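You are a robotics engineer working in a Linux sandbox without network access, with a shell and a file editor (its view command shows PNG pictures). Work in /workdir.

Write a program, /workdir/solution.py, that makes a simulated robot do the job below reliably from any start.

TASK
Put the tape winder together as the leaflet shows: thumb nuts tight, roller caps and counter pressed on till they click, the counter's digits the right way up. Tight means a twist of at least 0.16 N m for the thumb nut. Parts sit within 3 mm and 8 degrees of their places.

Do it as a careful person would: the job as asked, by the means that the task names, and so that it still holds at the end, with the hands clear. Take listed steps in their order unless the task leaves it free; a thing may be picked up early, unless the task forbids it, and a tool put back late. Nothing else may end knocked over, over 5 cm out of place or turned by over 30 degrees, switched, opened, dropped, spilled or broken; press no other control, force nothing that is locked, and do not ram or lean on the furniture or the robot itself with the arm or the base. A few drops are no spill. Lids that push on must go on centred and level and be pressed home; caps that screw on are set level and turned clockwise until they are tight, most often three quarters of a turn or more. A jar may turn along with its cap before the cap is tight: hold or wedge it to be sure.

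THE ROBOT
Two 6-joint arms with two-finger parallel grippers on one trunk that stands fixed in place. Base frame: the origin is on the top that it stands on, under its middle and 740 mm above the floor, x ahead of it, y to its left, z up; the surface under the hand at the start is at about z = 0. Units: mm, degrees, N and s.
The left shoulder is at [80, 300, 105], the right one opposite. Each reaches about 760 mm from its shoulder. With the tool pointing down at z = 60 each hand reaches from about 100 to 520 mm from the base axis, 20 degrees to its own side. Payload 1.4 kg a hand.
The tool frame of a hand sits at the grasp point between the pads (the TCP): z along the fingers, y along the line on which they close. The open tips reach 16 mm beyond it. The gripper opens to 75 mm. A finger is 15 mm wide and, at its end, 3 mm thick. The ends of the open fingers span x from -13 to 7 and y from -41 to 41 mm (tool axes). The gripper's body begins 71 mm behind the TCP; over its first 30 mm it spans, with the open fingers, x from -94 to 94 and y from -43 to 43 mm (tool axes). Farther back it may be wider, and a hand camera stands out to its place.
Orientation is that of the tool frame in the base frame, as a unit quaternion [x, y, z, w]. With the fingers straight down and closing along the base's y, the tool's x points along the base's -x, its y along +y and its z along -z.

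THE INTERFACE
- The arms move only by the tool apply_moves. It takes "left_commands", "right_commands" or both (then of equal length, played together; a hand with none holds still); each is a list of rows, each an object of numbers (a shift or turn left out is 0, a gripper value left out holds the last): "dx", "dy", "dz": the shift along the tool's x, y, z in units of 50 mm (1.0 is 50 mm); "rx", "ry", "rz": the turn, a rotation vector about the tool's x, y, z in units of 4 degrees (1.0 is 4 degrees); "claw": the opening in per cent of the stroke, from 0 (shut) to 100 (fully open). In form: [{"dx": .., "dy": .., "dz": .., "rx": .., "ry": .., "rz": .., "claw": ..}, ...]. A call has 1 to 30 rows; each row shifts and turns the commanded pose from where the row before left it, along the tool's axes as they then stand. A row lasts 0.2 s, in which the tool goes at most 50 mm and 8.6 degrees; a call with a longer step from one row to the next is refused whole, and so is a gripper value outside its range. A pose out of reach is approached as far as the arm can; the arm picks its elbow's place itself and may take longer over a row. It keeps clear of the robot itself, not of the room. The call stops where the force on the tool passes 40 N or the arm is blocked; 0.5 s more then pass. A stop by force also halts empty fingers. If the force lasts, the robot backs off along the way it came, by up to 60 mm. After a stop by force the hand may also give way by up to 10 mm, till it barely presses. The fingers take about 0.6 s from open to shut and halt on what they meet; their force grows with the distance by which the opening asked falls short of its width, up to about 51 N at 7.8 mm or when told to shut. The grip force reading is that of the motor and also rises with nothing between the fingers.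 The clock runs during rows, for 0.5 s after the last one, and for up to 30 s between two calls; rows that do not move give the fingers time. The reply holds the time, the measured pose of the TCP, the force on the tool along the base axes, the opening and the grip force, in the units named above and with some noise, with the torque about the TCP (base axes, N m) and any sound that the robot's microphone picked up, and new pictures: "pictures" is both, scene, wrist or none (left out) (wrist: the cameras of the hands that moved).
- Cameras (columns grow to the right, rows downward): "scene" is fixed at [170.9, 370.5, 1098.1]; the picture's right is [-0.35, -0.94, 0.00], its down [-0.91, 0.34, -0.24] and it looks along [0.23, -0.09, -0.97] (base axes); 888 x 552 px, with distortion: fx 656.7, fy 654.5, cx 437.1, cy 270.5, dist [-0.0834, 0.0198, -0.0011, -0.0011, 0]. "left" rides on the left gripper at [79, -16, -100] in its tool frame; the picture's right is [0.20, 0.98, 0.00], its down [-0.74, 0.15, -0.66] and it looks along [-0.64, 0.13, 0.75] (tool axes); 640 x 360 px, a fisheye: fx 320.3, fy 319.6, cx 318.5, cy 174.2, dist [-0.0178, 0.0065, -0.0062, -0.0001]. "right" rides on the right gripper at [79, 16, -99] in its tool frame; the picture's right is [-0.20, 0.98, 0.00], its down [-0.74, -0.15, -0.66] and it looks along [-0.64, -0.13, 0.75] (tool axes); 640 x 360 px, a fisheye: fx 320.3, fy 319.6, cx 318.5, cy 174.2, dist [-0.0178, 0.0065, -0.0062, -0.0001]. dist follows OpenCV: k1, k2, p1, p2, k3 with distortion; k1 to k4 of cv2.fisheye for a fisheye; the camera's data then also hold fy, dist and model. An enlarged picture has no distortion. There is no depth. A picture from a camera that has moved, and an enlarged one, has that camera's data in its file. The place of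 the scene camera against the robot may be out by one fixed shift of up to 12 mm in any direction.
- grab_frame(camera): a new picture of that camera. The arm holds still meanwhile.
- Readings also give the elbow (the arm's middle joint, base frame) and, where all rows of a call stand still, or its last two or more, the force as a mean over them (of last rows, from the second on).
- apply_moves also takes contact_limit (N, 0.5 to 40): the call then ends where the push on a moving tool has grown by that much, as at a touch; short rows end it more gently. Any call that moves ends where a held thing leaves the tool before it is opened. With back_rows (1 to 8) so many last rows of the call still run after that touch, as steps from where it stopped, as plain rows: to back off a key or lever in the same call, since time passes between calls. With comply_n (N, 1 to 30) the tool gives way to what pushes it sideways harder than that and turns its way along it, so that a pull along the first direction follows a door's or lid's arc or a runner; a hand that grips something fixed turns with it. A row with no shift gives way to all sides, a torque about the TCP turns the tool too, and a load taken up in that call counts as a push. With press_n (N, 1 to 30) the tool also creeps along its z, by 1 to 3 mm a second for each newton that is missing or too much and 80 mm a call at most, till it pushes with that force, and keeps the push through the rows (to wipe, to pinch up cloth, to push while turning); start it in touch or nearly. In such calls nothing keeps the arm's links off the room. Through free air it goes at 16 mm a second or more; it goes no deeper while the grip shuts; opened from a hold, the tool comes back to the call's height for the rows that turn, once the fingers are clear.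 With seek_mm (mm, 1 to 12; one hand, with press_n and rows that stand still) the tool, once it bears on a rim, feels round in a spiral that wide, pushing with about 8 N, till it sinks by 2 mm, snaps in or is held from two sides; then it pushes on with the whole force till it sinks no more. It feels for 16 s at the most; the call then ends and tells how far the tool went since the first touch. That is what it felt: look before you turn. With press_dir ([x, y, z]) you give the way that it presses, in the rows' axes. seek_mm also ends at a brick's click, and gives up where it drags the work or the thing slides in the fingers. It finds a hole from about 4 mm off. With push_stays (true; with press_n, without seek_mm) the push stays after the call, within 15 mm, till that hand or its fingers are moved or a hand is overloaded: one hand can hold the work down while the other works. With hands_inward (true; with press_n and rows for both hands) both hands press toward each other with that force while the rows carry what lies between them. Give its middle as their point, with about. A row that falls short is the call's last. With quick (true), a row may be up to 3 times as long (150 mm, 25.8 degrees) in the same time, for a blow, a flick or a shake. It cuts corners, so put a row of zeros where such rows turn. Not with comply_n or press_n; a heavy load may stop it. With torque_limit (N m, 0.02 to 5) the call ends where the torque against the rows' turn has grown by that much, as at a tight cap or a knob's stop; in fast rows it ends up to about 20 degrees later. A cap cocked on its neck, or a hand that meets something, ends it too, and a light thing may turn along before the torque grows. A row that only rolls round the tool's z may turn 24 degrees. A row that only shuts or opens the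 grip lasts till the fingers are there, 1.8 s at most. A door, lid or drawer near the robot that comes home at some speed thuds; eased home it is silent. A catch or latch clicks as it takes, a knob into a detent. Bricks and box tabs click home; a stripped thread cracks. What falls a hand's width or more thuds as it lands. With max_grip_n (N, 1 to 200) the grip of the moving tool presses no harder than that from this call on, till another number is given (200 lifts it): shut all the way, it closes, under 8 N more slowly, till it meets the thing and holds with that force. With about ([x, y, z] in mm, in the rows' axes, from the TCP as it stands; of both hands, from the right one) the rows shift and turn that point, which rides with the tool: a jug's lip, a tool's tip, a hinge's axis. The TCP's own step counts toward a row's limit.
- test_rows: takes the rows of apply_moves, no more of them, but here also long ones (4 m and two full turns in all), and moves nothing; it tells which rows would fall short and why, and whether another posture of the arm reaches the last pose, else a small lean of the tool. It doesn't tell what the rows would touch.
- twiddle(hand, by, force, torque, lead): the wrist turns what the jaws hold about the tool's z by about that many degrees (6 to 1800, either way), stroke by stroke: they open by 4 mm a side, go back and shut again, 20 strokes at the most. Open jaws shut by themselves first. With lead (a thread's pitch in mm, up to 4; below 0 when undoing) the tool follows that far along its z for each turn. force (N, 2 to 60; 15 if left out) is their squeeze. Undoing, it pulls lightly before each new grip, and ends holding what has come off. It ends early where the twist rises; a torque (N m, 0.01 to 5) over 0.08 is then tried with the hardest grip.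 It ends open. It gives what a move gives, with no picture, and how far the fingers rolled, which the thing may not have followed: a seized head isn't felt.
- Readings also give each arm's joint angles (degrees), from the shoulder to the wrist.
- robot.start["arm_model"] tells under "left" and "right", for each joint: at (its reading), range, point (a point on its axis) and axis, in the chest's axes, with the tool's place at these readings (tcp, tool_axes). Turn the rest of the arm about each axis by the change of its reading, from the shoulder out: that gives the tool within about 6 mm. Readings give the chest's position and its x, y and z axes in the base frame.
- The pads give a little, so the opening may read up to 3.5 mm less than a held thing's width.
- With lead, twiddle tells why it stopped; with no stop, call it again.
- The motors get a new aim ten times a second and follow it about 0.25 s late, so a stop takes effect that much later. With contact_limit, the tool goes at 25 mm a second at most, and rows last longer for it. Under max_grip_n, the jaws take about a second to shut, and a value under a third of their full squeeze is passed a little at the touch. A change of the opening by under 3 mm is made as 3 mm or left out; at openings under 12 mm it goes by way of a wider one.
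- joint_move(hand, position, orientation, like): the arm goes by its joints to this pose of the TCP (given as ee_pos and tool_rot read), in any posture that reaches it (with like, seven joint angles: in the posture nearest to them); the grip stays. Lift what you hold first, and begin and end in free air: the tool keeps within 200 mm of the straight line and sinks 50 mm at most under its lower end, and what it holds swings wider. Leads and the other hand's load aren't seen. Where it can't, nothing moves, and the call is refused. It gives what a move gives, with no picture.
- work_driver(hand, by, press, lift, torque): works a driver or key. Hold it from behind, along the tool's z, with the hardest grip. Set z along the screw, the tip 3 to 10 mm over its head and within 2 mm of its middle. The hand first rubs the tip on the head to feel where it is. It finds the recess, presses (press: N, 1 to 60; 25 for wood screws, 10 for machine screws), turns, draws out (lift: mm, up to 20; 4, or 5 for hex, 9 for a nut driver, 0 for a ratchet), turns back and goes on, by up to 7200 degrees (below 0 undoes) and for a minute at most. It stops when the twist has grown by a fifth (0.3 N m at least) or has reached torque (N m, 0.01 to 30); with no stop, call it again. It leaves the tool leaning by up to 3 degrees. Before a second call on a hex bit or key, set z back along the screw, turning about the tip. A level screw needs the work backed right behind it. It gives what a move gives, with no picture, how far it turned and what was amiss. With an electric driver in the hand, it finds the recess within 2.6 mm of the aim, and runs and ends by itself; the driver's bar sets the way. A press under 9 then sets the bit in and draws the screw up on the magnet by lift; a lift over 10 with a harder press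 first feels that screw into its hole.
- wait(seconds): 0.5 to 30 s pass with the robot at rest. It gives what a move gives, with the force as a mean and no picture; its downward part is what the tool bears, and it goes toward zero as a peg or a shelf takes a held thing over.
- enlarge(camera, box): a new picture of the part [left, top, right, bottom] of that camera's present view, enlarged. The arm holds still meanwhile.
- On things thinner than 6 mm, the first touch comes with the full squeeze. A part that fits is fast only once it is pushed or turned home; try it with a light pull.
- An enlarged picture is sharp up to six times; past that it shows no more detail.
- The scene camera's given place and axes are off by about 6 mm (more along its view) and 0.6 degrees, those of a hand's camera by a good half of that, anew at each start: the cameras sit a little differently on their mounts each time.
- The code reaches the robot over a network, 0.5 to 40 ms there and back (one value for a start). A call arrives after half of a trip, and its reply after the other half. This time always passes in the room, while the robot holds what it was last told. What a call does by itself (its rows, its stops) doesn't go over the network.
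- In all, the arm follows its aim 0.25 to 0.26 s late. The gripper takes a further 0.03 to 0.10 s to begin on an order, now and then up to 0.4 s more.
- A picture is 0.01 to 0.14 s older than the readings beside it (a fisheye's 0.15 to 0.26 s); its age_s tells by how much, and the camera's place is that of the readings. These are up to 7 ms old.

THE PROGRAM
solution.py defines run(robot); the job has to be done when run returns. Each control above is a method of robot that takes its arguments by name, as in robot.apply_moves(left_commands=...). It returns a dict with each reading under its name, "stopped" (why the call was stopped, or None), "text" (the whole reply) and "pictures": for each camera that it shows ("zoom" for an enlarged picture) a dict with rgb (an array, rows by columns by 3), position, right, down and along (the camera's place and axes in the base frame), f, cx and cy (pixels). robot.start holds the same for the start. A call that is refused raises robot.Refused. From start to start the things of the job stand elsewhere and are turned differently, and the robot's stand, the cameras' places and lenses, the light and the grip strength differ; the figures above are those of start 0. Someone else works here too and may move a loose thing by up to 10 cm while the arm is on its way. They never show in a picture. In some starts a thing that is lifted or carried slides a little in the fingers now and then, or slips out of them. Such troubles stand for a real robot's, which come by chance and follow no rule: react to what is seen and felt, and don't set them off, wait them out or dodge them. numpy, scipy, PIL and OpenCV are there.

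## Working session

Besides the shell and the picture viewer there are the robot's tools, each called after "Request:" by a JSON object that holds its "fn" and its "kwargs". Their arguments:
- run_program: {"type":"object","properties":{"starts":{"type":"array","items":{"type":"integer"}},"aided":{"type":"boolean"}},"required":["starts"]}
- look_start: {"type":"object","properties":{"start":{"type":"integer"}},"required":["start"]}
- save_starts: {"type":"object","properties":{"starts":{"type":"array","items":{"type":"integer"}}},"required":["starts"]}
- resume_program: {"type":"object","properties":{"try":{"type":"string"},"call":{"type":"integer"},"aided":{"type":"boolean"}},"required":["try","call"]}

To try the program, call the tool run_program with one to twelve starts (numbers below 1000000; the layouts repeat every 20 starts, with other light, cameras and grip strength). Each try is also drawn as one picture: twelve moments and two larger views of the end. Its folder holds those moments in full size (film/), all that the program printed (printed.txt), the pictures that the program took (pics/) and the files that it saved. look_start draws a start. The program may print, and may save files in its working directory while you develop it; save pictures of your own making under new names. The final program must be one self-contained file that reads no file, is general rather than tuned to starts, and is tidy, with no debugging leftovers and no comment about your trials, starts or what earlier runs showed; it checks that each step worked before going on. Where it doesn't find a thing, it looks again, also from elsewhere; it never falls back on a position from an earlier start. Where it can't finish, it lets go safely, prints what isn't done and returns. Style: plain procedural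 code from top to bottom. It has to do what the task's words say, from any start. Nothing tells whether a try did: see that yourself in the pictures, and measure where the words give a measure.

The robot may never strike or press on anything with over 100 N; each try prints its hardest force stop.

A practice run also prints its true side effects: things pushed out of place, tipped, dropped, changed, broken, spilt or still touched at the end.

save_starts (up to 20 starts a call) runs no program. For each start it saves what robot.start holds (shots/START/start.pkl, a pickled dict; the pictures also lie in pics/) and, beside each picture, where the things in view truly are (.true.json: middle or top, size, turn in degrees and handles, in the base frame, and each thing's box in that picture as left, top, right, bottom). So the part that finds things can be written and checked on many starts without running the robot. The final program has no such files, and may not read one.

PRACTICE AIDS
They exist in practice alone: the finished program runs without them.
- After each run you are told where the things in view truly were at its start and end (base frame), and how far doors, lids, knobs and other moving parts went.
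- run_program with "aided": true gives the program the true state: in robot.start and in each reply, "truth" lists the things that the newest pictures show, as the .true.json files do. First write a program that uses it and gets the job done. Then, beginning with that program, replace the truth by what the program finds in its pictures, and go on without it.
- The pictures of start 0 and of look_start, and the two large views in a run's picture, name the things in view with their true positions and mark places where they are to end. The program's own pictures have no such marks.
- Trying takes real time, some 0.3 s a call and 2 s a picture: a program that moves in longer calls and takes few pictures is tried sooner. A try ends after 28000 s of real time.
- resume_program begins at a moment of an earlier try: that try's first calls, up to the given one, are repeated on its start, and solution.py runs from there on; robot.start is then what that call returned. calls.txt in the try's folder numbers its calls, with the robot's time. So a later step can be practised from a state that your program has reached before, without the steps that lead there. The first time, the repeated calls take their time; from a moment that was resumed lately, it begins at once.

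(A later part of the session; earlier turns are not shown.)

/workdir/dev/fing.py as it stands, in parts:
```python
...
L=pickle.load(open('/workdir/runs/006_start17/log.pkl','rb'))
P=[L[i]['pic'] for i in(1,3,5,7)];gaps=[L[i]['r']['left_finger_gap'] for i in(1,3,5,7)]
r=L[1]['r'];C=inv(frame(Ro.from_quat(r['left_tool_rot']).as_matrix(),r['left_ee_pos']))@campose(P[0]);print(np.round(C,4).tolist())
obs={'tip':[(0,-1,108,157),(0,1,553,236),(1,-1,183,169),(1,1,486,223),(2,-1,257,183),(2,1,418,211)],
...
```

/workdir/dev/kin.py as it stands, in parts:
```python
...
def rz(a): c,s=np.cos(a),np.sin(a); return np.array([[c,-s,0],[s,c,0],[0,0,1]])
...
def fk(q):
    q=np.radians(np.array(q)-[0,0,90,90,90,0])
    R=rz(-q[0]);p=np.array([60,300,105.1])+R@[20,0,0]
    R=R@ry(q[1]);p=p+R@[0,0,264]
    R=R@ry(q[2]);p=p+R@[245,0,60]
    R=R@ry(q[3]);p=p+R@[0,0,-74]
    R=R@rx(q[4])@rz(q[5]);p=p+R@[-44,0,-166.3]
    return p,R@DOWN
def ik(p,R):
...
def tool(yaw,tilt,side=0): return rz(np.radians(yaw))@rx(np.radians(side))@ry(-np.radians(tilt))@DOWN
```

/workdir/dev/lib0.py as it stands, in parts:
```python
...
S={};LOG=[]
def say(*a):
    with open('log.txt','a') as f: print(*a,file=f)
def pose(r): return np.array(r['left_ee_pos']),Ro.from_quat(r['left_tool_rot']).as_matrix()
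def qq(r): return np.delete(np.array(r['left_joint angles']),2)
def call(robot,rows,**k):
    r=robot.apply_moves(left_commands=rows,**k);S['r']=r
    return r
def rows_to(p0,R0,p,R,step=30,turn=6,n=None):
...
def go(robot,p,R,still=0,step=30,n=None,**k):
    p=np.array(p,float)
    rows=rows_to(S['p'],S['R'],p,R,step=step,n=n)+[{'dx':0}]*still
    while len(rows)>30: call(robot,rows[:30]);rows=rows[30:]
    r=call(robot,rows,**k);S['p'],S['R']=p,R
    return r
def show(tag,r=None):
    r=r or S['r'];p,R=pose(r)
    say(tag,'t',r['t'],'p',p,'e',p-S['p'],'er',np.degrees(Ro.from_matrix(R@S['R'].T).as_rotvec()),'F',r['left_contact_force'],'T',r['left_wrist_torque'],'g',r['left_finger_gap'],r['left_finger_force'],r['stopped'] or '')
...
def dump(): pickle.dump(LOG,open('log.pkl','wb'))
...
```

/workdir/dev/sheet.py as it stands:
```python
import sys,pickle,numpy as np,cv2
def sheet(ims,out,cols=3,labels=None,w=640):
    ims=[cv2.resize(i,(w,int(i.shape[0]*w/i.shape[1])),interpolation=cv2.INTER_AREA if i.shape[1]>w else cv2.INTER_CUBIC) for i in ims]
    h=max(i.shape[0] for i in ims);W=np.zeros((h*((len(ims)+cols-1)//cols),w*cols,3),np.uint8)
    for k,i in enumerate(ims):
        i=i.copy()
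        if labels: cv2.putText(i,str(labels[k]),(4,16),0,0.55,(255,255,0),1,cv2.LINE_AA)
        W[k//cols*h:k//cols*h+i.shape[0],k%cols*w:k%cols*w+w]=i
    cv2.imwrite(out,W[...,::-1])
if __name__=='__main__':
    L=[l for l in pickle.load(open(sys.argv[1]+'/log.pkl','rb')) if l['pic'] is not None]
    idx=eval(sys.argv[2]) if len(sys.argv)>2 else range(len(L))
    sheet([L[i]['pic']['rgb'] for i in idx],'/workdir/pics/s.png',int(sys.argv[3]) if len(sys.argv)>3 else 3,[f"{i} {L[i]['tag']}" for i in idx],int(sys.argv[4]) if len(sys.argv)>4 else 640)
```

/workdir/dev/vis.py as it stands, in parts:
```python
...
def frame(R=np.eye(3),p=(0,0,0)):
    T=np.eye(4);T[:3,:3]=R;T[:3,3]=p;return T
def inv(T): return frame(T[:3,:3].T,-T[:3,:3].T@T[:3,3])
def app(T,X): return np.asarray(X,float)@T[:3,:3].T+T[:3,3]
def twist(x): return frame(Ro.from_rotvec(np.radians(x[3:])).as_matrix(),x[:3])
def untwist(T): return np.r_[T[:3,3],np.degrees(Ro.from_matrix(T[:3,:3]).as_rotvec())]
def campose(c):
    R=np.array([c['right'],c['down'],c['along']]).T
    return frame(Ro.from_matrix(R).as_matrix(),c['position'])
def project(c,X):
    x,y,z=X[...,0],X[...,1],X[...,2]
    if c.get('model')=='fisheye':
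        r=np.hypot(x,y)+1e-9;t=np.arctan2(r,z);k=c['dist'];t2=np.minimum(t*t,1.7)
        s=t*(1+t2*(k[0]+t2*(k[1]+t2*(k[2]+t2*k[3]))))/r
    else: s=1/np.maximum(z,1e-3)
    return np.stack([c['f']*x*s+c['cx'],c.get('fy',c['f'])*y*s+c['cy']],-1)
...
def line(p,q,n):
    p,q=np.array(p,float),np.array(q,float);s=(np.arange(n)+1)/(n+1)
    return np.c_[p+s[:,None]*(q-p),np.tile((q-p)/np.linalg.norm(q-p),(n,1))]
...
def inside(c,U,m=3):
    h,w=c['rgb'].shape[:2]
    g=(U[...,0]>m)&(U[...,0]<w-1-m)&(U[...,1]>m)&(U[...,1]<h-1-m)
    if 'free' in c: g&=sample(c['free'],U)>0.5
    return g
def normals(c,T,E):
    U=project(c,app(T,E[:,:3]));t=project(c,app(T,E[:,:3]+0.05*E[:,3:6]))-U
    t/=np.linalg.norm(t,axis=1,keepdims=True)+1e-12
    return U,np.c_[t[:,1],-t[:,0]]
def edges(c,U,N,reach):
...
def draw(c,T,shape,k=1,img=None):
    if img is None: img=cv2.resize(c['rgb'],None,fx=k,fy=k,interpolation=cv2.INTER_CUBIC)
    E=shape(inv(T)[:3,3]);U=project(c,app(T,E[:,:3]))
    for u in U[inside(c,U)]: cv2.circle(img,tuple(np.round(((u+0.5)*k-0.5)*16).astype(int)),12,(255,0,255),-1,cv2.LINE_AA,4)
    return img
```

```bash
cd /workdir; cat > dev/stiff.py <<'E'
__name__='x';exec(open('/workdir/dev/geo1.py').read())
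def jac(q):
    p,R=fk(q);return np.array([np.r_[(fk(q+e*.01)[0]-p)/1000,Ro.from_matrix(fk(q+e*.01)[1]@R.T).as_rotvec()]/np.radians(.01) for e in np.eye(6)]).T
for st in(0,1,2,6,8,18):
    L=[l for l in pickle.load(open(f'/workdir/runs/007_start{st}/log.pkl','rb')) if l['tag']=='q']
    Q=np.array([np.delete(l['r']['left_joint angles'],2) for l in L]);C=np.array([l['cmd'] for l in L]);D=C-Q
    Tq=np.array([-jac(q).T@np.r_[l['r']['left_contact_force'],l['r']['left_wrist_torque']] for q,l in zip(Q,L)])
    sg=np.sign(np.diff(C,axis=0))
    K=[np.polyfit(np.radians(D[:,j]),Tq[:,j],1) for j in range(6)]
    Fr=[np.polyfit(sg[:,j],D[1:,j],1) for j in range(6)]
    print(st,'K',np.array(K)[:,0],'off',np.array(K)[:,1],'res',np.array([np.std(np.polyval(K[j],np.radians(D[:,j]))-Tq[:,j]) for j in range(6)]))
    print('   fric',np.array(Fr)[:,0],'bias',np.array(Fr)[:,1],'res',np.array([np.std(np.polyval(Fr[j],sg[:,j])-D[1:,j]) for j in range(6)]))
print(np.c_[D[1:,1:4],sg[:,1:4],Tq[1:,1:4]])
E
python3 dev/stiff.py; python3 - <<'E'
import pickle,sys;sys.path.insert(0,'/workdir/dev')
from sheet import sheet
ims=[]
for st,ks in((6,['s0z','s1z','s2z','s5z']),(18,['s0z','s1z','s3z','s4z'])):
    L={l['tag']:l for l in pickle.load(open(f'/workdir/runs/007_start{st}/log.pkl','rb'))}
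    ims+=[L[k]['pic']['rgb'] for k in ks]
print({k:v for k,v in L['s0z']['pic'].items() if k in('f','cx','cy')})
sheet(ims,'/workdir/pics/s.png',4,None,480)
E
```

```text
0 K [ 10.13 -12.24  -5.95 -39.55   0.62   2.23] off [ 0.06 -0.24 -0.23 -0.36 -0.03  0.01] res [0.24 0.71 1.43 1.44 0.11 0.06]
   fric [0.18 0.56 0.36 0.39 0.5  0.32] bias [ 0.25 -0.09  0.17  0.03  0.13  0.13] res [0.21 0.31 0.77 0.31 0.23 0.33]
1 K [ 21.83 -18.93  66.05  11.53   5.17   0.17] off [-0.03 -0.01  0.19  0.   -0.03  0.02] res [0.16 0.27 0.45 0.59 0.08 0.04]
   fric [0.16 0.64 0.48 0.48 0.43 0.24] bias [ 0.13  0.07 -0.15  0.06  0.16  0.15] res [0.09 0.23 0.31 0.28 0.16 0.25]
2 K [ 13.79 -16.75  37.99 -23.88   7.85   1.18] off [-0.08 -0.05  0.08 -0.03 -0.   -0.  ] res [0.17 0.38 0.65 0.64 0.08 0.04]
   fric [0.26 0.67 0.62 0.43 0.45 0.25] bias [ 0.12  0.12 -0.24  0.14  0.21  0.13] res [0.21 0.39 0.62 0.47 0.18 0.27]
6 K [27.32 -5.4  25.21  5.27  2.89  3.42] off [-0.13  0.01 -0.08  0.02 -0.01 -0.01] res [0.18 0.29 0.66 0.58 0.12 0.05]
   fric [0.24 0.53 0.28 0.64 0.51 0.21] bias [ 0.21 -0.14  0.29 -0.11  0.16  0.25] res [0.18 0.32 0.66 0.4  0.22 0.31]
8 K [ 19.41 -14.02  52.56 -29.11   5.46   2.43] off [ 0.01  0.03  0.05 -0.   -0.04  0.01] res [0.25 0.4  0.55 0.65 0.11 0.05]
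   fric [0.19 0.79 0.64 0.41 0.54 0.36] bias [ 0.18 -0.01  0.    0.06  0.14  0.14] res [0.17 0.39 0.57 0.47 0.19 0.3 ]
18 K [ 15.96 -17.31  56.67  -9.95   1.6    3.13] off [-0.03 -0.14 -0.    0.05 -0.01  0.  ] res [0.16 0.28 0.5  0.61 0.09 0.04]
   fric [0.31 0.63 0.49 0.58 0.49 0.31] bias [ 0.22 -0.15  0.    0.08  0.16  0.08] res [0.21 0.24 0.39 0.3  0.27 0.26]
[[ 0.4   0.71 -0.6   1.    1.   -1.    0.23  0.12 -0.12]
 [-0.82 -0.41  0.53 -1.   -1.    1.   -0.25 -0.09  0.17]
 [ 0.47 -0.03 -0.24  1.   -1.   -1.    0.14  0.28  0.25]
 [-0.53  0.26  0.58 -1.    1.    1.    0.23  0.79  0.56]
 [ 0.89 -1.19  0.    1.   -1.   -1.   -0.54 -0.92 -0.49]
 [-0.81  0.07  0.95 -1.    1.    1.    0.09  0.86  0.76]
 [ 0.24  0.2  -0.13  1.   -1.   -1.   -0.97 -1.41 -1.44]
 [-0.82  0.82 -0.99 -1.    1.   -1.    0.18  0.81  0.65]
 [ 0.5   0.14  0.12  1.   -1.    1.   -0.28 -0.33 -0.13]
 [-0.82  0.64 -0.92 -1.    1.   -1.    0.26  0.85  0.53]
 [ 0.83 -1.08 -0.38  1.   -1.   -1.   -0.37 -1.15 -0.85]
 [-0.65 -0.21  0.36 -1.   -1.    1.   -0.17 -0.41 -0.26]
 [ 0.65 -0.69  0.76  1.   -1.    1.   -0.42 -1.18 -0.87]
 [-0.79  0.43  0.9  -1.    1.    1.    0.19  0.97  0.81]
 [ 0.3   0.27 -0.42  1.    1.   -1.    0.12  0.23  0.11]
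 [ 0.76 -1.08  1.12  1.   -1.    1.   -0.74 -1.05 -0.57]
 [-0.99  0.62 -0.64 -1.    1.   -1.    0.04  0.61  0.55]
 [-0.82  0.67 -0.61 -1.    1.   -1.    0.18  0.82  0.56]
 [-0.21  0.42 -0.54  1.    1.   -1.    0.04  0.51  0.39]]
{'f': 441.1, 'cx': 316.3, 'cy': 506.2}
```

View /workdir/pics/s.png

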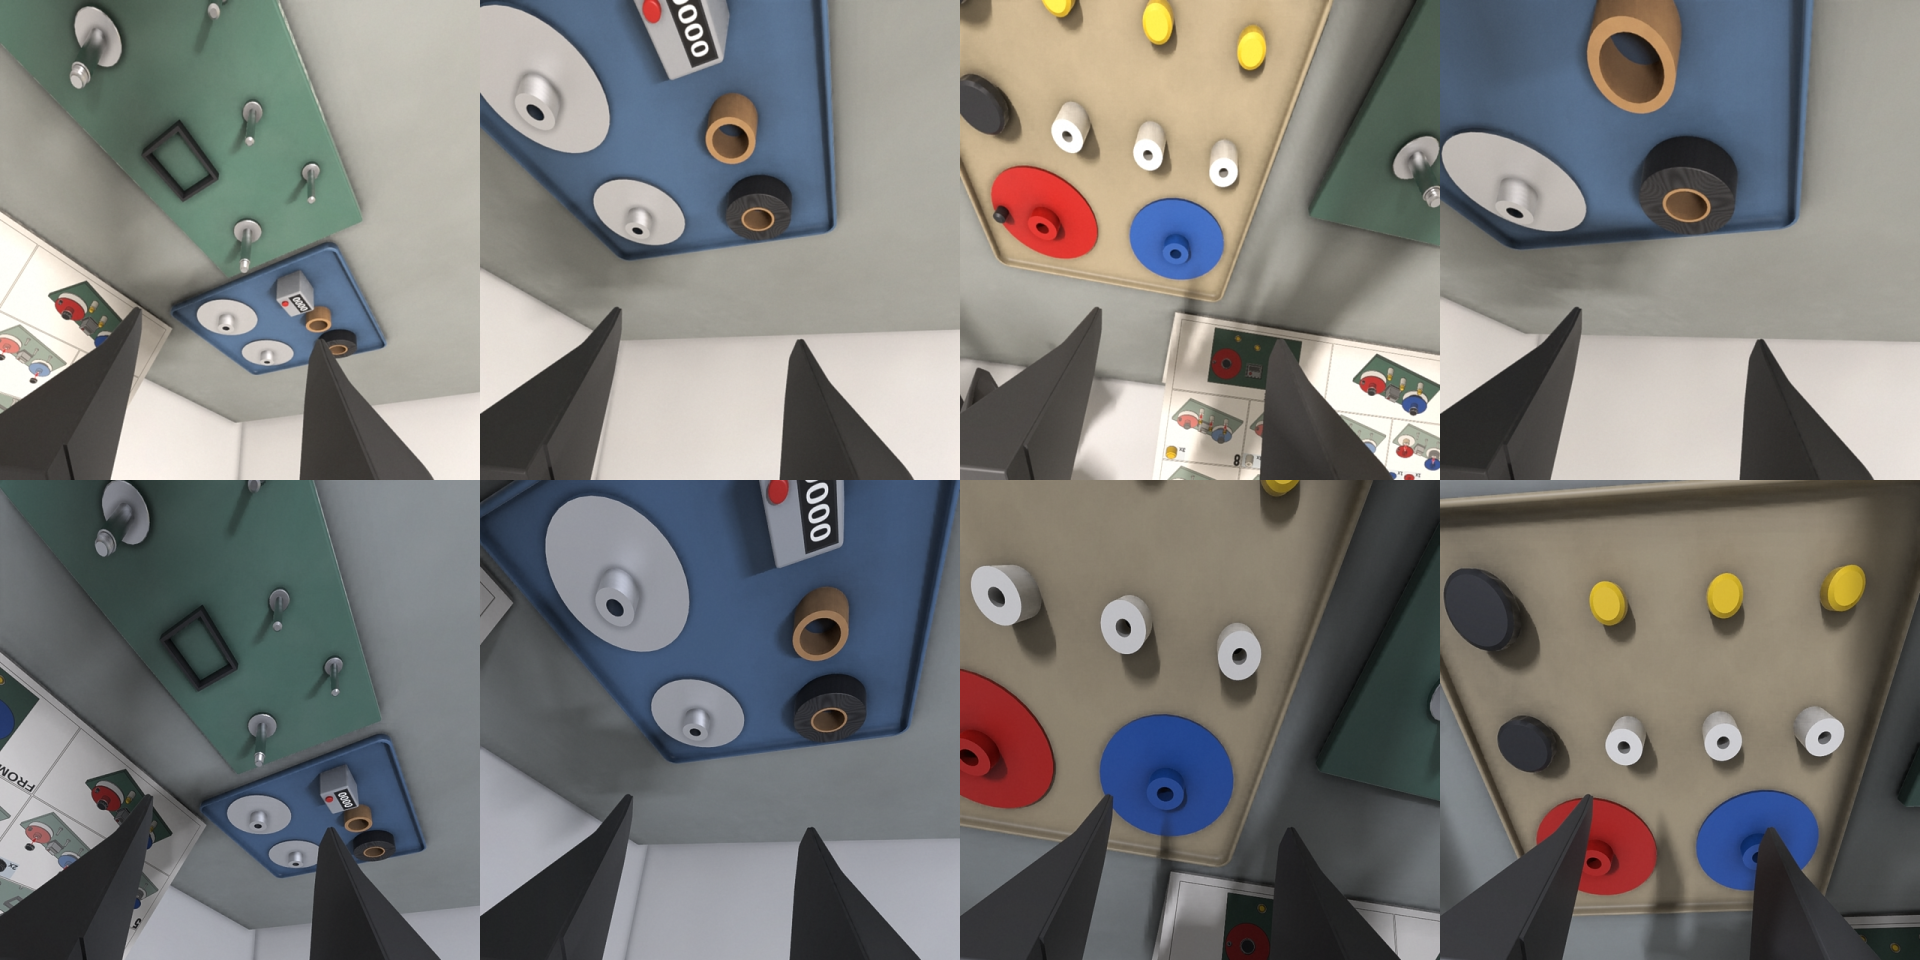

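```bash
cd /workdir
cat > dev/fing2.py <<'E'
__name__='x';exec(open('/workdir/dev/geo1.py').read())
from scipy.sparse import lil_matrix
# vertices: A front pad tip, A2 outer tip, K kink, E outer top, B back tip, C back edge top
V=np.array([[7,0,16],[7,2.6,14.5],[8,6.7,-12.5],[8,25,-53],[-4,0,16],[-40,0,-30.]])
def fshape(V,gap,eye):
    E=[];
    for s in(-1,1):
        W=V*[1,s,1]+[0,s*gap/2,0]
        for a,b,n in((1,2,14),(2,3,16),(4,5,16),(0,4,6),(0,1,3)):
            if a in(4,0) and b!=1 and (s<0 and gap<60 or gap<30): continue
            E.append(line(W[a],W[b],n))
    E=np.vstack(E);return np.c_[E,np.arange(len(E))]
D=[]
for st in(0,1,2,6,8,18):
    L=[l for l in pickle.load(open(f'/workdir/runs/007_start{st}/log.pkl','rb')) if l['tag']=='fin']
    r=L[0]['r'];C=inv(frame(Ro.from_quat(r['left_tool_rot']).as_matrix(),r['left_ee_pos']))@campose(L[0]['pic'])
    D.append(dict(C=C,L=L,x=np.zeros(6)))
def pts(V,d,k):
    l=d['L'][k];return l['pic'],inv(d['C']@twist(d['x'])),fshape(V,l['r']['left_finger_gap'],None)
for it,rch in enumerate((45,35,25,16,10,6,4,3,2,2)):
    M=[]
    for d in D:
        for k in range(3):
            c,T,E=pts(V,d,k);U,N=normals(c,T,E);off,s=edges(c,U,N,int(rch*1.5));w=s*np.exp(-.5*(off/rch/.7)**2)*inside(c,U)[:,None];j=w.argmax(1);i=np.arange(len(j))
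            M.append((U+off[i,j][:,None]*N,N,np.minimum(w[i,j],1)))
    V0=V.copy()
    def res(x):
        W=x[:18].reshape(6,3);o=[];m=0;X=x[18:].reshape(-1,6)
        for d,y in zip(D,X):
            d['x']=y
            for k in range(3):
                c,T,E=pts(W,d,k);U,N,w=M[m];m+=1;o.append(((project(c,app(T,E[:,:3]))-U)*N).sum(1)*w/max(rch/4,.7))
            o.append(y/[3,3,3,.35,.35,.35])
        return np.r_[np.concatenate(o),(W-V0).ravel()*(.5 if it>2 else 20),(W[0]-[7,0,16])*20,W[4,1]*20,(W[4,2]-16)*20]
    s=least_squares(res,np.r_[V.ravel(),np.concatenate([d['x'] for d in D])],loss='soft_l1',max_nfev=6);res(s.x);V=s.x[:18].reshape(6,3)
print(V,np.median(abs(s.fun)));print(np.array([d['x'] for d in D]))
ims=[]
for k in range(3):
    c,T,E=pts(V,D[2],k);ims.append(draw(c,T,lambda e:E))
sheet(ims,'/workdir/pics/s.png',3)
E
time python3 dev/fing2.py
```

```text
[[  7.    -0.05  16.02]
 [  7.25   2.81  17.24]
 [  7.46   7.7  -11.08]
 [  7.69  25.   -53.  ]
 [ -5.77  -0.06  15.98]
 [-43.58   1.78 -27.6 ]] 0.19438762892456918
[[ 0.67 -0.48 -2.25  0.16 -0.2  -0.08]
 [-0.11  1.08  2.36  0.35 -0.32  0.24]
 [ 0.58 -1.48 -8.23  0.13 -0.17  0.51]
 [ 3.96  4.2  -3.45 -0.21 -0.17  0.31]
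 [-2.6   2.62  1.74 -0.2  -0.25 -0.05]
 [-0.81  0.12 -3.61  0.07 -0.18 -0.01]]
real	0m9.249s
user	0m13.162s
sys	0m0.130s
```

View /workdir/pics/s.png

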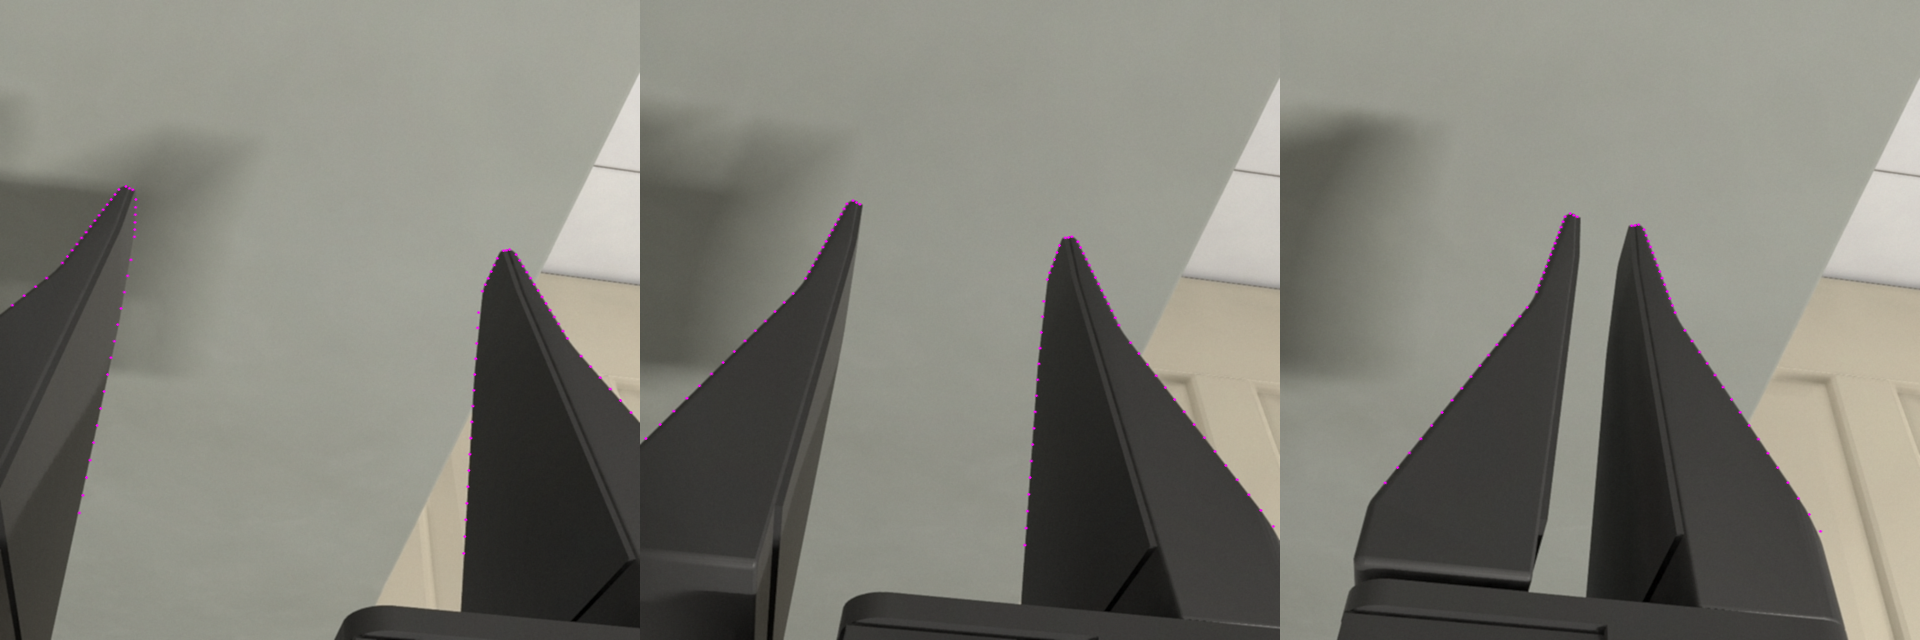

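```bash
cd /workdir
cat > dev/cal2.py <<'E'
__name__='x';exec(open('/workdir/dev/geo1.py').read())
F,G=pickle.load(open('/workdir/dev/fits3.pkl','rb'))
def loads(q):
    def h(q):
        a=np.radians(q[1]);b=np.radians(q[1]+q[2]-90);e=264*np.cos(a)
        p,R=fk(q);return 1.4*e*.5+1.0*(e-122*np.sin(b)+30*np.cos(b))+0.6*(e-245*np.sin(b)+60*np.cos(b))+1.2*(p+R@[-38,0,-120])[2]
    return -np.array([(h(q+d)-h(q))/np.radians(.01) for d in np.eye(6)*.01])*9.81e-3
for st in(0,3,5):
    f=[x for x in F if x['st']==st and x['q']>.6]
    Q=[]
    for x in f:
        q=np.delete(x['r']['left_joint angles'],2);Q.append(ik(np.array(x['r']['left_ee_pos']),fk(q)[1]))
    Ld=np.array([loads(q) for q in Q]);sg=np.sign(np.diff(np.vstack([Q[0],Q]),axis=0))
    C0=inv(frame(*fk(Q[0])[::-1]))@campose(f[0]['b'])
    for mode in range(5):
        def res(x):
            o=[]
            for q,v,l,s in zip(Q,f,Ld,sg):
                d=x[:6]+x[15:21]*l*(mode>0)+(mode==2)*x[21:27]*s+(mode==3)*x[21:27]*np.tanh(l/.15)+(mode==4)*x[21:27]*np.radians(q-Q[0])
                p,R=fk(q+d);B=v['B']@twist(np.r_[x[12:14],0,0,0,x[14]])
                d=untwist(inv(frame(R,p)@C0@twist(x[6:12])@v['T'])@B@frame(p=(0,0,0)));o.append(d*[1,1,1,4,4,4])
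            return np.r_[np.concatenate(o),x[:6]/10,x[6:9]/6,x[9:12]/.8,x[12:14]/10,x[14]/2,x[15:]/5]
        s=least_squares(res,np.zeros(27));r=s.fun[:6*len(f)].reshape(-1,6)/[1,1,1,4,4,4]
        print(st,mode,'rms',r.std(0),'off',s.x[:6],'flex',s.x[15:21],'x',s.x[21:] if mode>1 else '')
print(Ld.min(0),Ld.max(0))
E
python3 dev/cal2.py
```

```text
0 0 rms [1.53 1.16 0.53 0.15 0.17 0.14] off [ 0.27  0.01  2.02  4.72  0.37 -0.19] flex [0. 0. 0. 0. 0. 0.] x 
0 1 rms [0.93 0.57 0.36 0.1  0.09 0.12] off [ 0.19 -1.54  4.01  5.41  0.43 -0.39] flex [-0.    0.08 -0.36  1.16  4.72  0.21] x 
0 2 rms [0.8  0.42 0.3  0.11 0.08 0.11] off [ 0.2  -1.66  3.35  5.54  0.44 -0.41] flex [-0.    0.11 -0.27  1.18  4.06  0.25] x [-0.09 -0.05 -0.    0.01 -0.05 -0.04]
0 3 rms [0.93 0.55 0.36 0.1  0.1  0.12] off [ 0.18 -1.24  3.13  5.45  0.43 -0.41] flex [ 0.    0.08 -0.35  1.19 -0.22  0.19] x [-0.   -0.31  0.78 -0.02  0.83  1.24]
0 4 rms [0.93 0.53 0.37 0.11 0.09 0.12] off [ 0.19 -0.82  3.19  5.5   0.42 -0.38] flex [ 0.    0.01 -0.24  1.17  2.66  0.22] x [-0.07  0.53 -0.07  0.07 -1.09 -0.02]
3 0 rms [0.83 0.74 0.32 0.08 0.11 0.2 ] off [ 0.26  0.26  0.53 -3.01  1.07  3.54] flex [0. 0. 0. 0. 0. 0.] x 
3 1 rms [0.61 0.67 0.19 0.05 0.07 0.2 ] off [ 0.25 -1.29  2.46 -2.45  1.07  3.48] flex [ 0.    0.09 -0.32  0.57  2.44  0.26] x 
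3 2 rms [0.52 0.5  0.18 0.04 0.08 0.17] off [ 0.25 -1.03  1.82 -2.37  1.05  3.46] flex [ 0.    0.08 -0.25  0.5   2.03  0.14] x [-0.06 -0.01 -0.    0.01 -0.06 -0.13]
3 3 rms [0.64 0.61 0.18 0.04 0.07 0.2 ] off [ 0.25 -1.04  1.47 -2.33  1.08  3.49] flex [-0.    0.09 -0.23  0.88 -0.14  0.22] x [-0.   -0.26  0.37 -0.15  0.46  1.48]
3 4 rms [0.61 0.62 0.25 0.07 0.08 0.18] off [ 0.29 -1.18  2.89 -2.67  1.09  3.59] flex [-0.    0.04 -0.28  0.61  1.49  0.2 ] x [ 0.42  0.49 -0.17  0.18 -0.53 -0.09]
5 0 rms [1.13 0.78 0.7  0.22 0.15 0.22] off [-0.22 -0.39  0.84 -2.69 -0.83 -1.35] flex [0. 0. 0. 0. 0. 0.] x 
5 1 rms [0.95 0.86 0.59 0.17 0.1  0.2 ] off [-0.32 -2.16  3.61 -2.52 -0.84 -1.55] flex [-0.    0.09 -0.36  0.77  2.85  0.31] x 
5 2 rms [0.7  0.45 0.61 0.15 0.1  0.16] off [-0.4  -2.08  2.82 -2.22 -0.88 -1.74] flex [-0.    0.09 -0.28  0.69  2.35  0.23] x [-0.13 -0.01  0.   -0.05 -0.09 -0.11]
5 3 rms [1.   0.76 0.6  0.15 0.1  0.2 ] off [-0.33 -1.86  2.86 -2.26 -0.8  -1.55] flex [ 0.    0.1  -0.38  1.24 -0.37  0.27] x [-0.   -0.46  0.72 -0.22  0.58  1.78]
5 4 rms [0.92 0.71 0.59 0.15 0.1  0.18] off [-0.3  -0.93  4.25 -2.14 -0.82 -1.39] flex [ 0.   -0.11 -0.41  0.51 -0.4   0.2 ] x [ 0.62  1.53 -0.53 -1.1  -1.81 -0.1 ]
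[-0.    5.04  5.59 -0.09 -0.08 -0.  ] [-0.   10.41  6.46  0.8   0.06  0.  ]
```

```bash
cd /workdir; cat > dev/e5.py <<'E'
def run(robot):
    S['r']=robot.start;S['p'],S['R']=pose(robot.start)
    def qm():
        r=S['r'];return ik(np.array(r['left_ee_pos']),fk(qq(r))[1])
    def goq(qs,**k):
        rows=[]
        for q in qs:
            a,A=fk(q);rows+=rows_to(S['p'],S['R'],a,A,n=1);S['p'],S['R']=a,A
        while len(rows)>30: call(robot,rows[:30]);rows=rows[30:]
        return call(robot,rows,**k)
    def to(q1,still=0):
        q0=ik(S['p'],S['R']);n=int(np.ceil(max(abs(q1-q0).max()/4,1)));goq([q0+(q1-q0)*k/n for k in range(1,n+1)]+[q1]*still)
    to(ik(np.array([380,330,150.]),tool(0,15)));q=ik(np.array([330,560,120.]),tool(44,15));to(q);to(ik(np.array([330,560,70.]),tool(44,15)));q=ik(S['p'],S['R'])
    c=q.copy()
    for s in [1]*14+[-1]*20+[1]*10:
        c+=.12*s;goq([c]);say('step',round(c[0]-q[0],2),qm()-q)
    for k in range(6):
        t=q+np.random.RandomState(k).uniform(-2,2,6);f=np.array([.5,1,1,1.2,.8,.6])
        goq([t+f*a for a in(1.5,1.5,-1.1,-1.1,.85,.85,-.65,-.65,.45,.45,-.3,-.3,0)]);say('dither',qm()-t,pose(S['r'])[0]-S['p'])
    to(q);call(robot,[{'claw':0}])
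    p=S['p'].copy()
    for z in (50,40,35,30,25,20,16,12,8,4,0,-5,-10,-15,-20,0,20,40):
        go(robot,[p[0],p[1],z],S['R'],step=5);show(f'z{z}');say('      ',qm()-ik(S['p'],S['R']))
        if S['r']['stopped']: break
    r=go(robot,[p[0],p[1],-10],S['R'],step=4,contact_limit=4);show('cl');say(r['text'][:300])
    call(robot,[{'dx':0}]*2);show('z')
    S['p'],S['R']=pose(S['r']);go(robot,S['p']+[0,0,20],S['R'],step=4);show('up')
    go(robot,S['p']+[0,0,-20],S['R'],step=4);show('down')
    r=call(robot,[{'dx':0}]*10,press_n=15);show('press');say(r['text'][:300])
    call(robot,[{'dx':0}]*2);show('z')
    go(robot,S['p']+[0,0,20],S['R'],step=4);show('up')
    dump()
E
cat dev/kin.py dev/vis.py dev/lib0.py dev/e5.py > solution.py
```

```text
(no output)
```

Request:
{"fn": "run_program", "kwargs": {"starts": [3]}}

```text
start 3: the program crashed; ended at 50 s after 52 calls; force stops 0; side effects: none; picture: runs/008_start3/film.png
truly, at the start (base frame, mm): winder base middle [433.0, 311.0, 34.0], turned -133.0 degrees; lower flange middle [778.0, 445.0, 14.0], turned -135.0 degrees; lower flange middle [693.0, 361.0, 14.0], turned -135.0 degrees; full roll middle [701.0, 539.0, 14.0], turned -135.0 degrees; upper flange middle [375.0, 42.0, 12.0], turned -135.0 degrees; empty core middle [647.0, 484.0, 14.0], turned -135.0 degrees; crank flange middle [290.0, -42.0, 12.0], turned -135.0 degrees; guide roller middle [331.0, 120.0, 16.0], turned -135.0 degrees; guide roller middle [293.0, 82.0, 16.0], turned -135.0 degrees; guide roller middle [255.0, 44.0, 16.0], turned -135.0 degrees; thumb nut middle [170.0, 47.0, 13.0], turned 135.0 degrees; thumb nut middle [214.0, 3.0, 13.0], turned 135.0 degrees; roller cap middle [287.0, 164.0, 11.0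], turned 135.0 degrees; roller cap middle [249.0, 126.0, 11.0], turned 135.0 degrees; roller cap middle [211.0, 88.0, 11.0], turned 135.0 degrees; counter middle [595.0, 433.0, 23.0], turned -135.0 degrees
truly, at the end (base frame, mm): winder base middle [433.0, 311.0, 34.0], turned -133.0 degrees; lower flange middle [778.0, 445.0, 14.0], turned -135.0 degrees; lower flange middle [693.0, 361.0, 14.0], turned -135.0 degrees; full roll middle [701.0, 539.0, 14.0], turned -135.0 degrees; upper flange middle [375.0, 42.0, 12.0], turned -135.0 degrees; empty core middle [647.0, 484.0, 14.0], turned -135.0 degrees; crank flange middle [290.0, -42.0, 12.0], turned -135.0 degrees; guide roller middle [331.0, 120.0, 16.0], turned -135.0 degrees; guide roller middle [293.0, 82.0, 16.0], turned -135.0 degrees; guide roller middle [255.0, 44.0, 16.0], turned -135.0 degrees; thumb nut middle [170.0, 47.0, 13.0], turned 135.0 degrees; thumb nut middle [214.0, 3.0, 13.0], turned 135.0 degrees; roller cap middle [287.0, 164.0, 11.0], turned 135.0 degrees; roller cap middle [249.0, 126.0, 11.0], turned 135.0 degrees; roller cap middle [211.0, 88.0, 11.0], turned 135.0 degrees; counter middle [595.0, 433.0, 23.0], turned -135.0 degrees
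Traceback (most recent call last):
  File "solution.py", line 181, in run
    goq([t+f*a for a in(1.5,1.5,-1.1,-1.1,.85,.85,-.65,-.65,.45,.45,-.3,-.3,0)]);say('dither',qm()-t,pose(S['r'])[0]-S['p'])
    ~~~^^^^^^^^^^^^^^^^^^^^^^^^^^^^^^^^^^^^^^^^^^^^^^^^^^^^^^^^^^^^^^^^^^^^^^^^^
  File "solution.py", line 172, in goq
    return call(robot,rows,**k)
  File "solution.py", line 138, in call
    r=robot.apply_moves(left_commands=rows,**k);S['r']=r
Refused: row 1 steps farther than a row can; nothing moved
```

```bash
cd /workdir; grep -v -e '^left_' -e '^right_' runs/008_start3/log.txt | sed 's/  */ /g'
```

```text
step 0.12 [ 0.19 -0.81 0.16 0.45 -0.23 -0.4 ]
step 0.24 [ 0.25 -0.5 0.25 0.35 -0.21 -0.35]
step 0.36 [ 0.25 -0.46 0.24 0.42 -0.21 -0.35]
step 0.48 [ 0.42 -0.41 0.3 0.41 0.08 -0.17]
step 0.6 [ 0.34 -0.38 0.66 0.41 -0.01 -0.15]
step 0.72 [0.61 0.02 0.38 0.7 0.28 0.11]
step 0.84 [0.71 0.38 0.66 0.76 0.38 0.32]
step 0.96 [0.7 0.35 0.76 0.7 0.38 0.31]
step 1.08 [1.02 0.32 0.91 0.68 0.58 0.72]
step 1.2 [1.01 0.59 1.11 0.9 0.58 0.92]
step 1.32 [1.09 0.64 1.37 0.99 0.59 1.09]
step 1.44 [1.21 0.7 1.43 1.07 0.78 1.21]
step 1.56 [1.28 0.7 1.74 0.95 0.77 1.19]
step 1.68 [1.42 0.78 1.92 1.11 0.98 1.42]
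step 1.56 [1.44 0.71 2.07 1.02 0.98 1.34]
step 1.44 [1.34 0.99 1.95 1.06 0.88 1.34]
step 1.32 [1.34 1.01 1.89 1.09 0.98 1.34]
step 1.2 [1.21 1.03 1.75 1.12 0.88 1.31]
step 1.08 [1.12 1.02 1.74 1.13 0.86 1.23]
step 0.96 [1.17 1.04 1.56 1.2 0.97 1.28]
step 0.84 [0.97 0.89 1.6 1.01 0.89 1.27]
step 0.72 [0.87 0.88 1.35 0.97 0.89 0.97]
step 0.6 [0.8 1.1 0.77 1.23 0.87 0.9 ]
step 0.48 [0.7 0.97 0.79 1.04 0.88 0.91]
step 0.36 [0.4 0.96 0.78 0.66 0.67 0.4 ]
step 0.24 [0.38 0.96 0.53 0.71 0.69 0.48]
step 0.12 [0.24 0.84 0.65 0.51 0.68 0.44]
step 0.0 [0.1 0.81 0.44 0.46 0.58 0.31]
step -0.12 [ 0.23 0.87 -0.11 0.54 0.58 0.23]
step -0.24 [ 0.05 0.9 -0.27 0.57 0.59 0.25]
step -0.36 [-0.14 0.71 -0.14 0.23 0.19 0.06]
step -0.48 [-0.32 0.49 -0.14 0.05 -0.03 -0.42]
step -0.6 [-0.4 0.39 -0.45 -0.04 -0.03 -0.3 ]
step -0.72 [-0.4 0.37 -0.7 -0.07 -0.03 -0.5 ]
step -0.6 [-0.42 0.32 -0.68 -0.24 -0.01 -0.52]
step -0.48 [-0.39 0.05 -0.38 -0.37 -0.12 -0.59]
step -0.36 [-0.39 0.06 -0.34 -0.42 -0.12 -0.59]
step -0.24 [-0.18 0.27 -0.38 -0.19 -0.02 -0.47]
step -0.12 [-0.18 0.1 0.06 -0.36 -0.02 -0.48]
step 0.0 [-0.14 0.18 0.04 -0.32 -0.11 -0.24]
step 0.12 [-0.15 0.16 0.05 -0.31 -0.11 -0.25]
step 0.24 [-0.01 0.16 0.13 -0.29 -0.03 -0.31]
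step 0.36 [ 0.05 0.19 0.27 -0.16 -0.01 0.16]
step 0.48 [ 0.19 0.23 0.39 -0.12 -0.03 0.09]
dither [-0.15 0.11 0.39 -0.24 -0.13 -0.23] [-1.24 -0.16 -2.35]
dither [-0.1 -0.28 0.06 0.03 0.08 -0.1 ] [-0.87 0.52 1.48]
dither [-0.11 -0.26 0.59 -0.27 -0.1 0.02] [-1.41 -0.79 -1.12]
dither [ 0.08 -0.05 0.02 -0.01 0.1 0.1 ] [ 0.19 -0.25 0.24]
```

```bash
cd /workdir; python3 - <<'E'
s=open('dev/e5.py').read()
a=s.index("    c=q.copy()");b=s.index("    to(q);call")
s=s[:a]+'''    p0=S['p'].copy()
    for k in range(12):
        t=p0+np.random.RandomState(k).uniform(-8,8,3);go(robot,t,S['R'],n=2,still=1);o=[]
        for i in range(10):
            e=t-pose(S['r'])[0];o.append(f'{np.hypot(e[0],e[1]):.1f}/{e[2]:.1f}')
            if np.hypot(e[0],e[1])<.5 and abs(e[2])<1: break
            go(robot,S['p']+e*(1,.7)[k%2],S['R'],n=1)
        say('servo',(1,.7)[k%2],*o)
    for k in range(4):
        for d in (-5,-5,-5,15):
            a=pose(S['r'])[0];go(robot,S['p']+[0,0,d],S['R'],step=2.5);say('dz',d,rz(-.77)@(pose(S['r'])[0]-a))
'''+s[b:]
open('dev/e5.py','w').write(s)
E
cat dev/kin.py dev/vis.py dev/lib0.py dev/e5.py > solution.py
```

```text
(no output)
```

Request:
{"fn": "run_program", "kwargs": {"starts": [3]}}

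```text
start 3: the program ran to its end; ended at 136 s after 154 calls; force stops 0; side effects: none; picture: runs/009_start3/film.png
truly, at the start (base frame, mm): winder base middle [433.0, 311.0, 34.0], turned -133.0 degrees; lower flange middle [778.0, 445.0, 14.0], turned -135.0 degrees; lower flange middle [693.0, 361.0, 14.0], turned -135.0 degrees; full roll middle [701.0, 539.0, 14.0], turned -135.0 degrees; upper flange middle [375.0, 42.0, 12.0], turned -135.0 degrees; empty core middle [647.0, 484.0, 14.0], turned -135.0 degrees; crank flange middle [290.0, -42.0, 12.0], turned -135.0 degrees; guide roller middle [331.0, 120.0, 16.0], turned -135.0 degrees; guide roller middle [293.0, 82.0, 16.0], turned -135.0 degrees; guide roller middle [255.0, 44.0, 16.0], turned -135.0 degrees; thumb nut middle [170.0, 47.0, 13.0], turned 135.0 degrees; thumb nut middle [214.0, 3.0, 13.0], turned 135.0 degrees; roller cap middle [287.0, 164.0, 11.0], turned 135.0 degrees; roller cap middle [249.0, 126.0, 11.0], turned 135.0 degrees; roller cap middle [211.0, 88.0, 11.0], turned 135.0 degrees; counter middle [595.0, 433.0, 23.0], turned -135.0 degrees
truly, at the end (base frame, mm): winder base middle [433.0, 311.0, 34.0], turned -133.0 degrees; lower flange middle [778.0, 445.0, 14.0], turned -135.0 degrees; lower flange middle [693.0, 361.0, 14.0], turned -135.0 degrees; full roll middle [701.0, 539.0, 14.0], turned -135.0 degrees; upper flange middle [375.0, 42.0, 12.0], turned -135.0 degrees; empty core middle [647.0, 484.0, 14.0], turned -135.0 degrees; crank flange middle [290.0, -42.0, 12.0], turned -135.0 degrees; guide roller middle [331.0, 120.0, 16.0], turned -135.0 degrees; guide roller middle [293.0, 82.0, 16.0], turned -135.0 degrees;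 guide roller middle [255.0, 44.0, 16.0], turned -135.0 degrees; thumb nut middle [170.0, 47.0, 13.0], turned 135.0 degrees; thumb nut middle [214.0, 3.0, 13.0], turned 135.0 degrees; roller cap middle [287.0, 164.0, 11.0], turned 135.0 degrees; roller cap middle [249.0, 126.0, 11.0], turned 135.0 degrees; roller cap middle [211.0, 88.0, 11.0], turned 135.0 degrees; counter middle [595.0, 433.0, 23.0], turned -135.0 degrees
```

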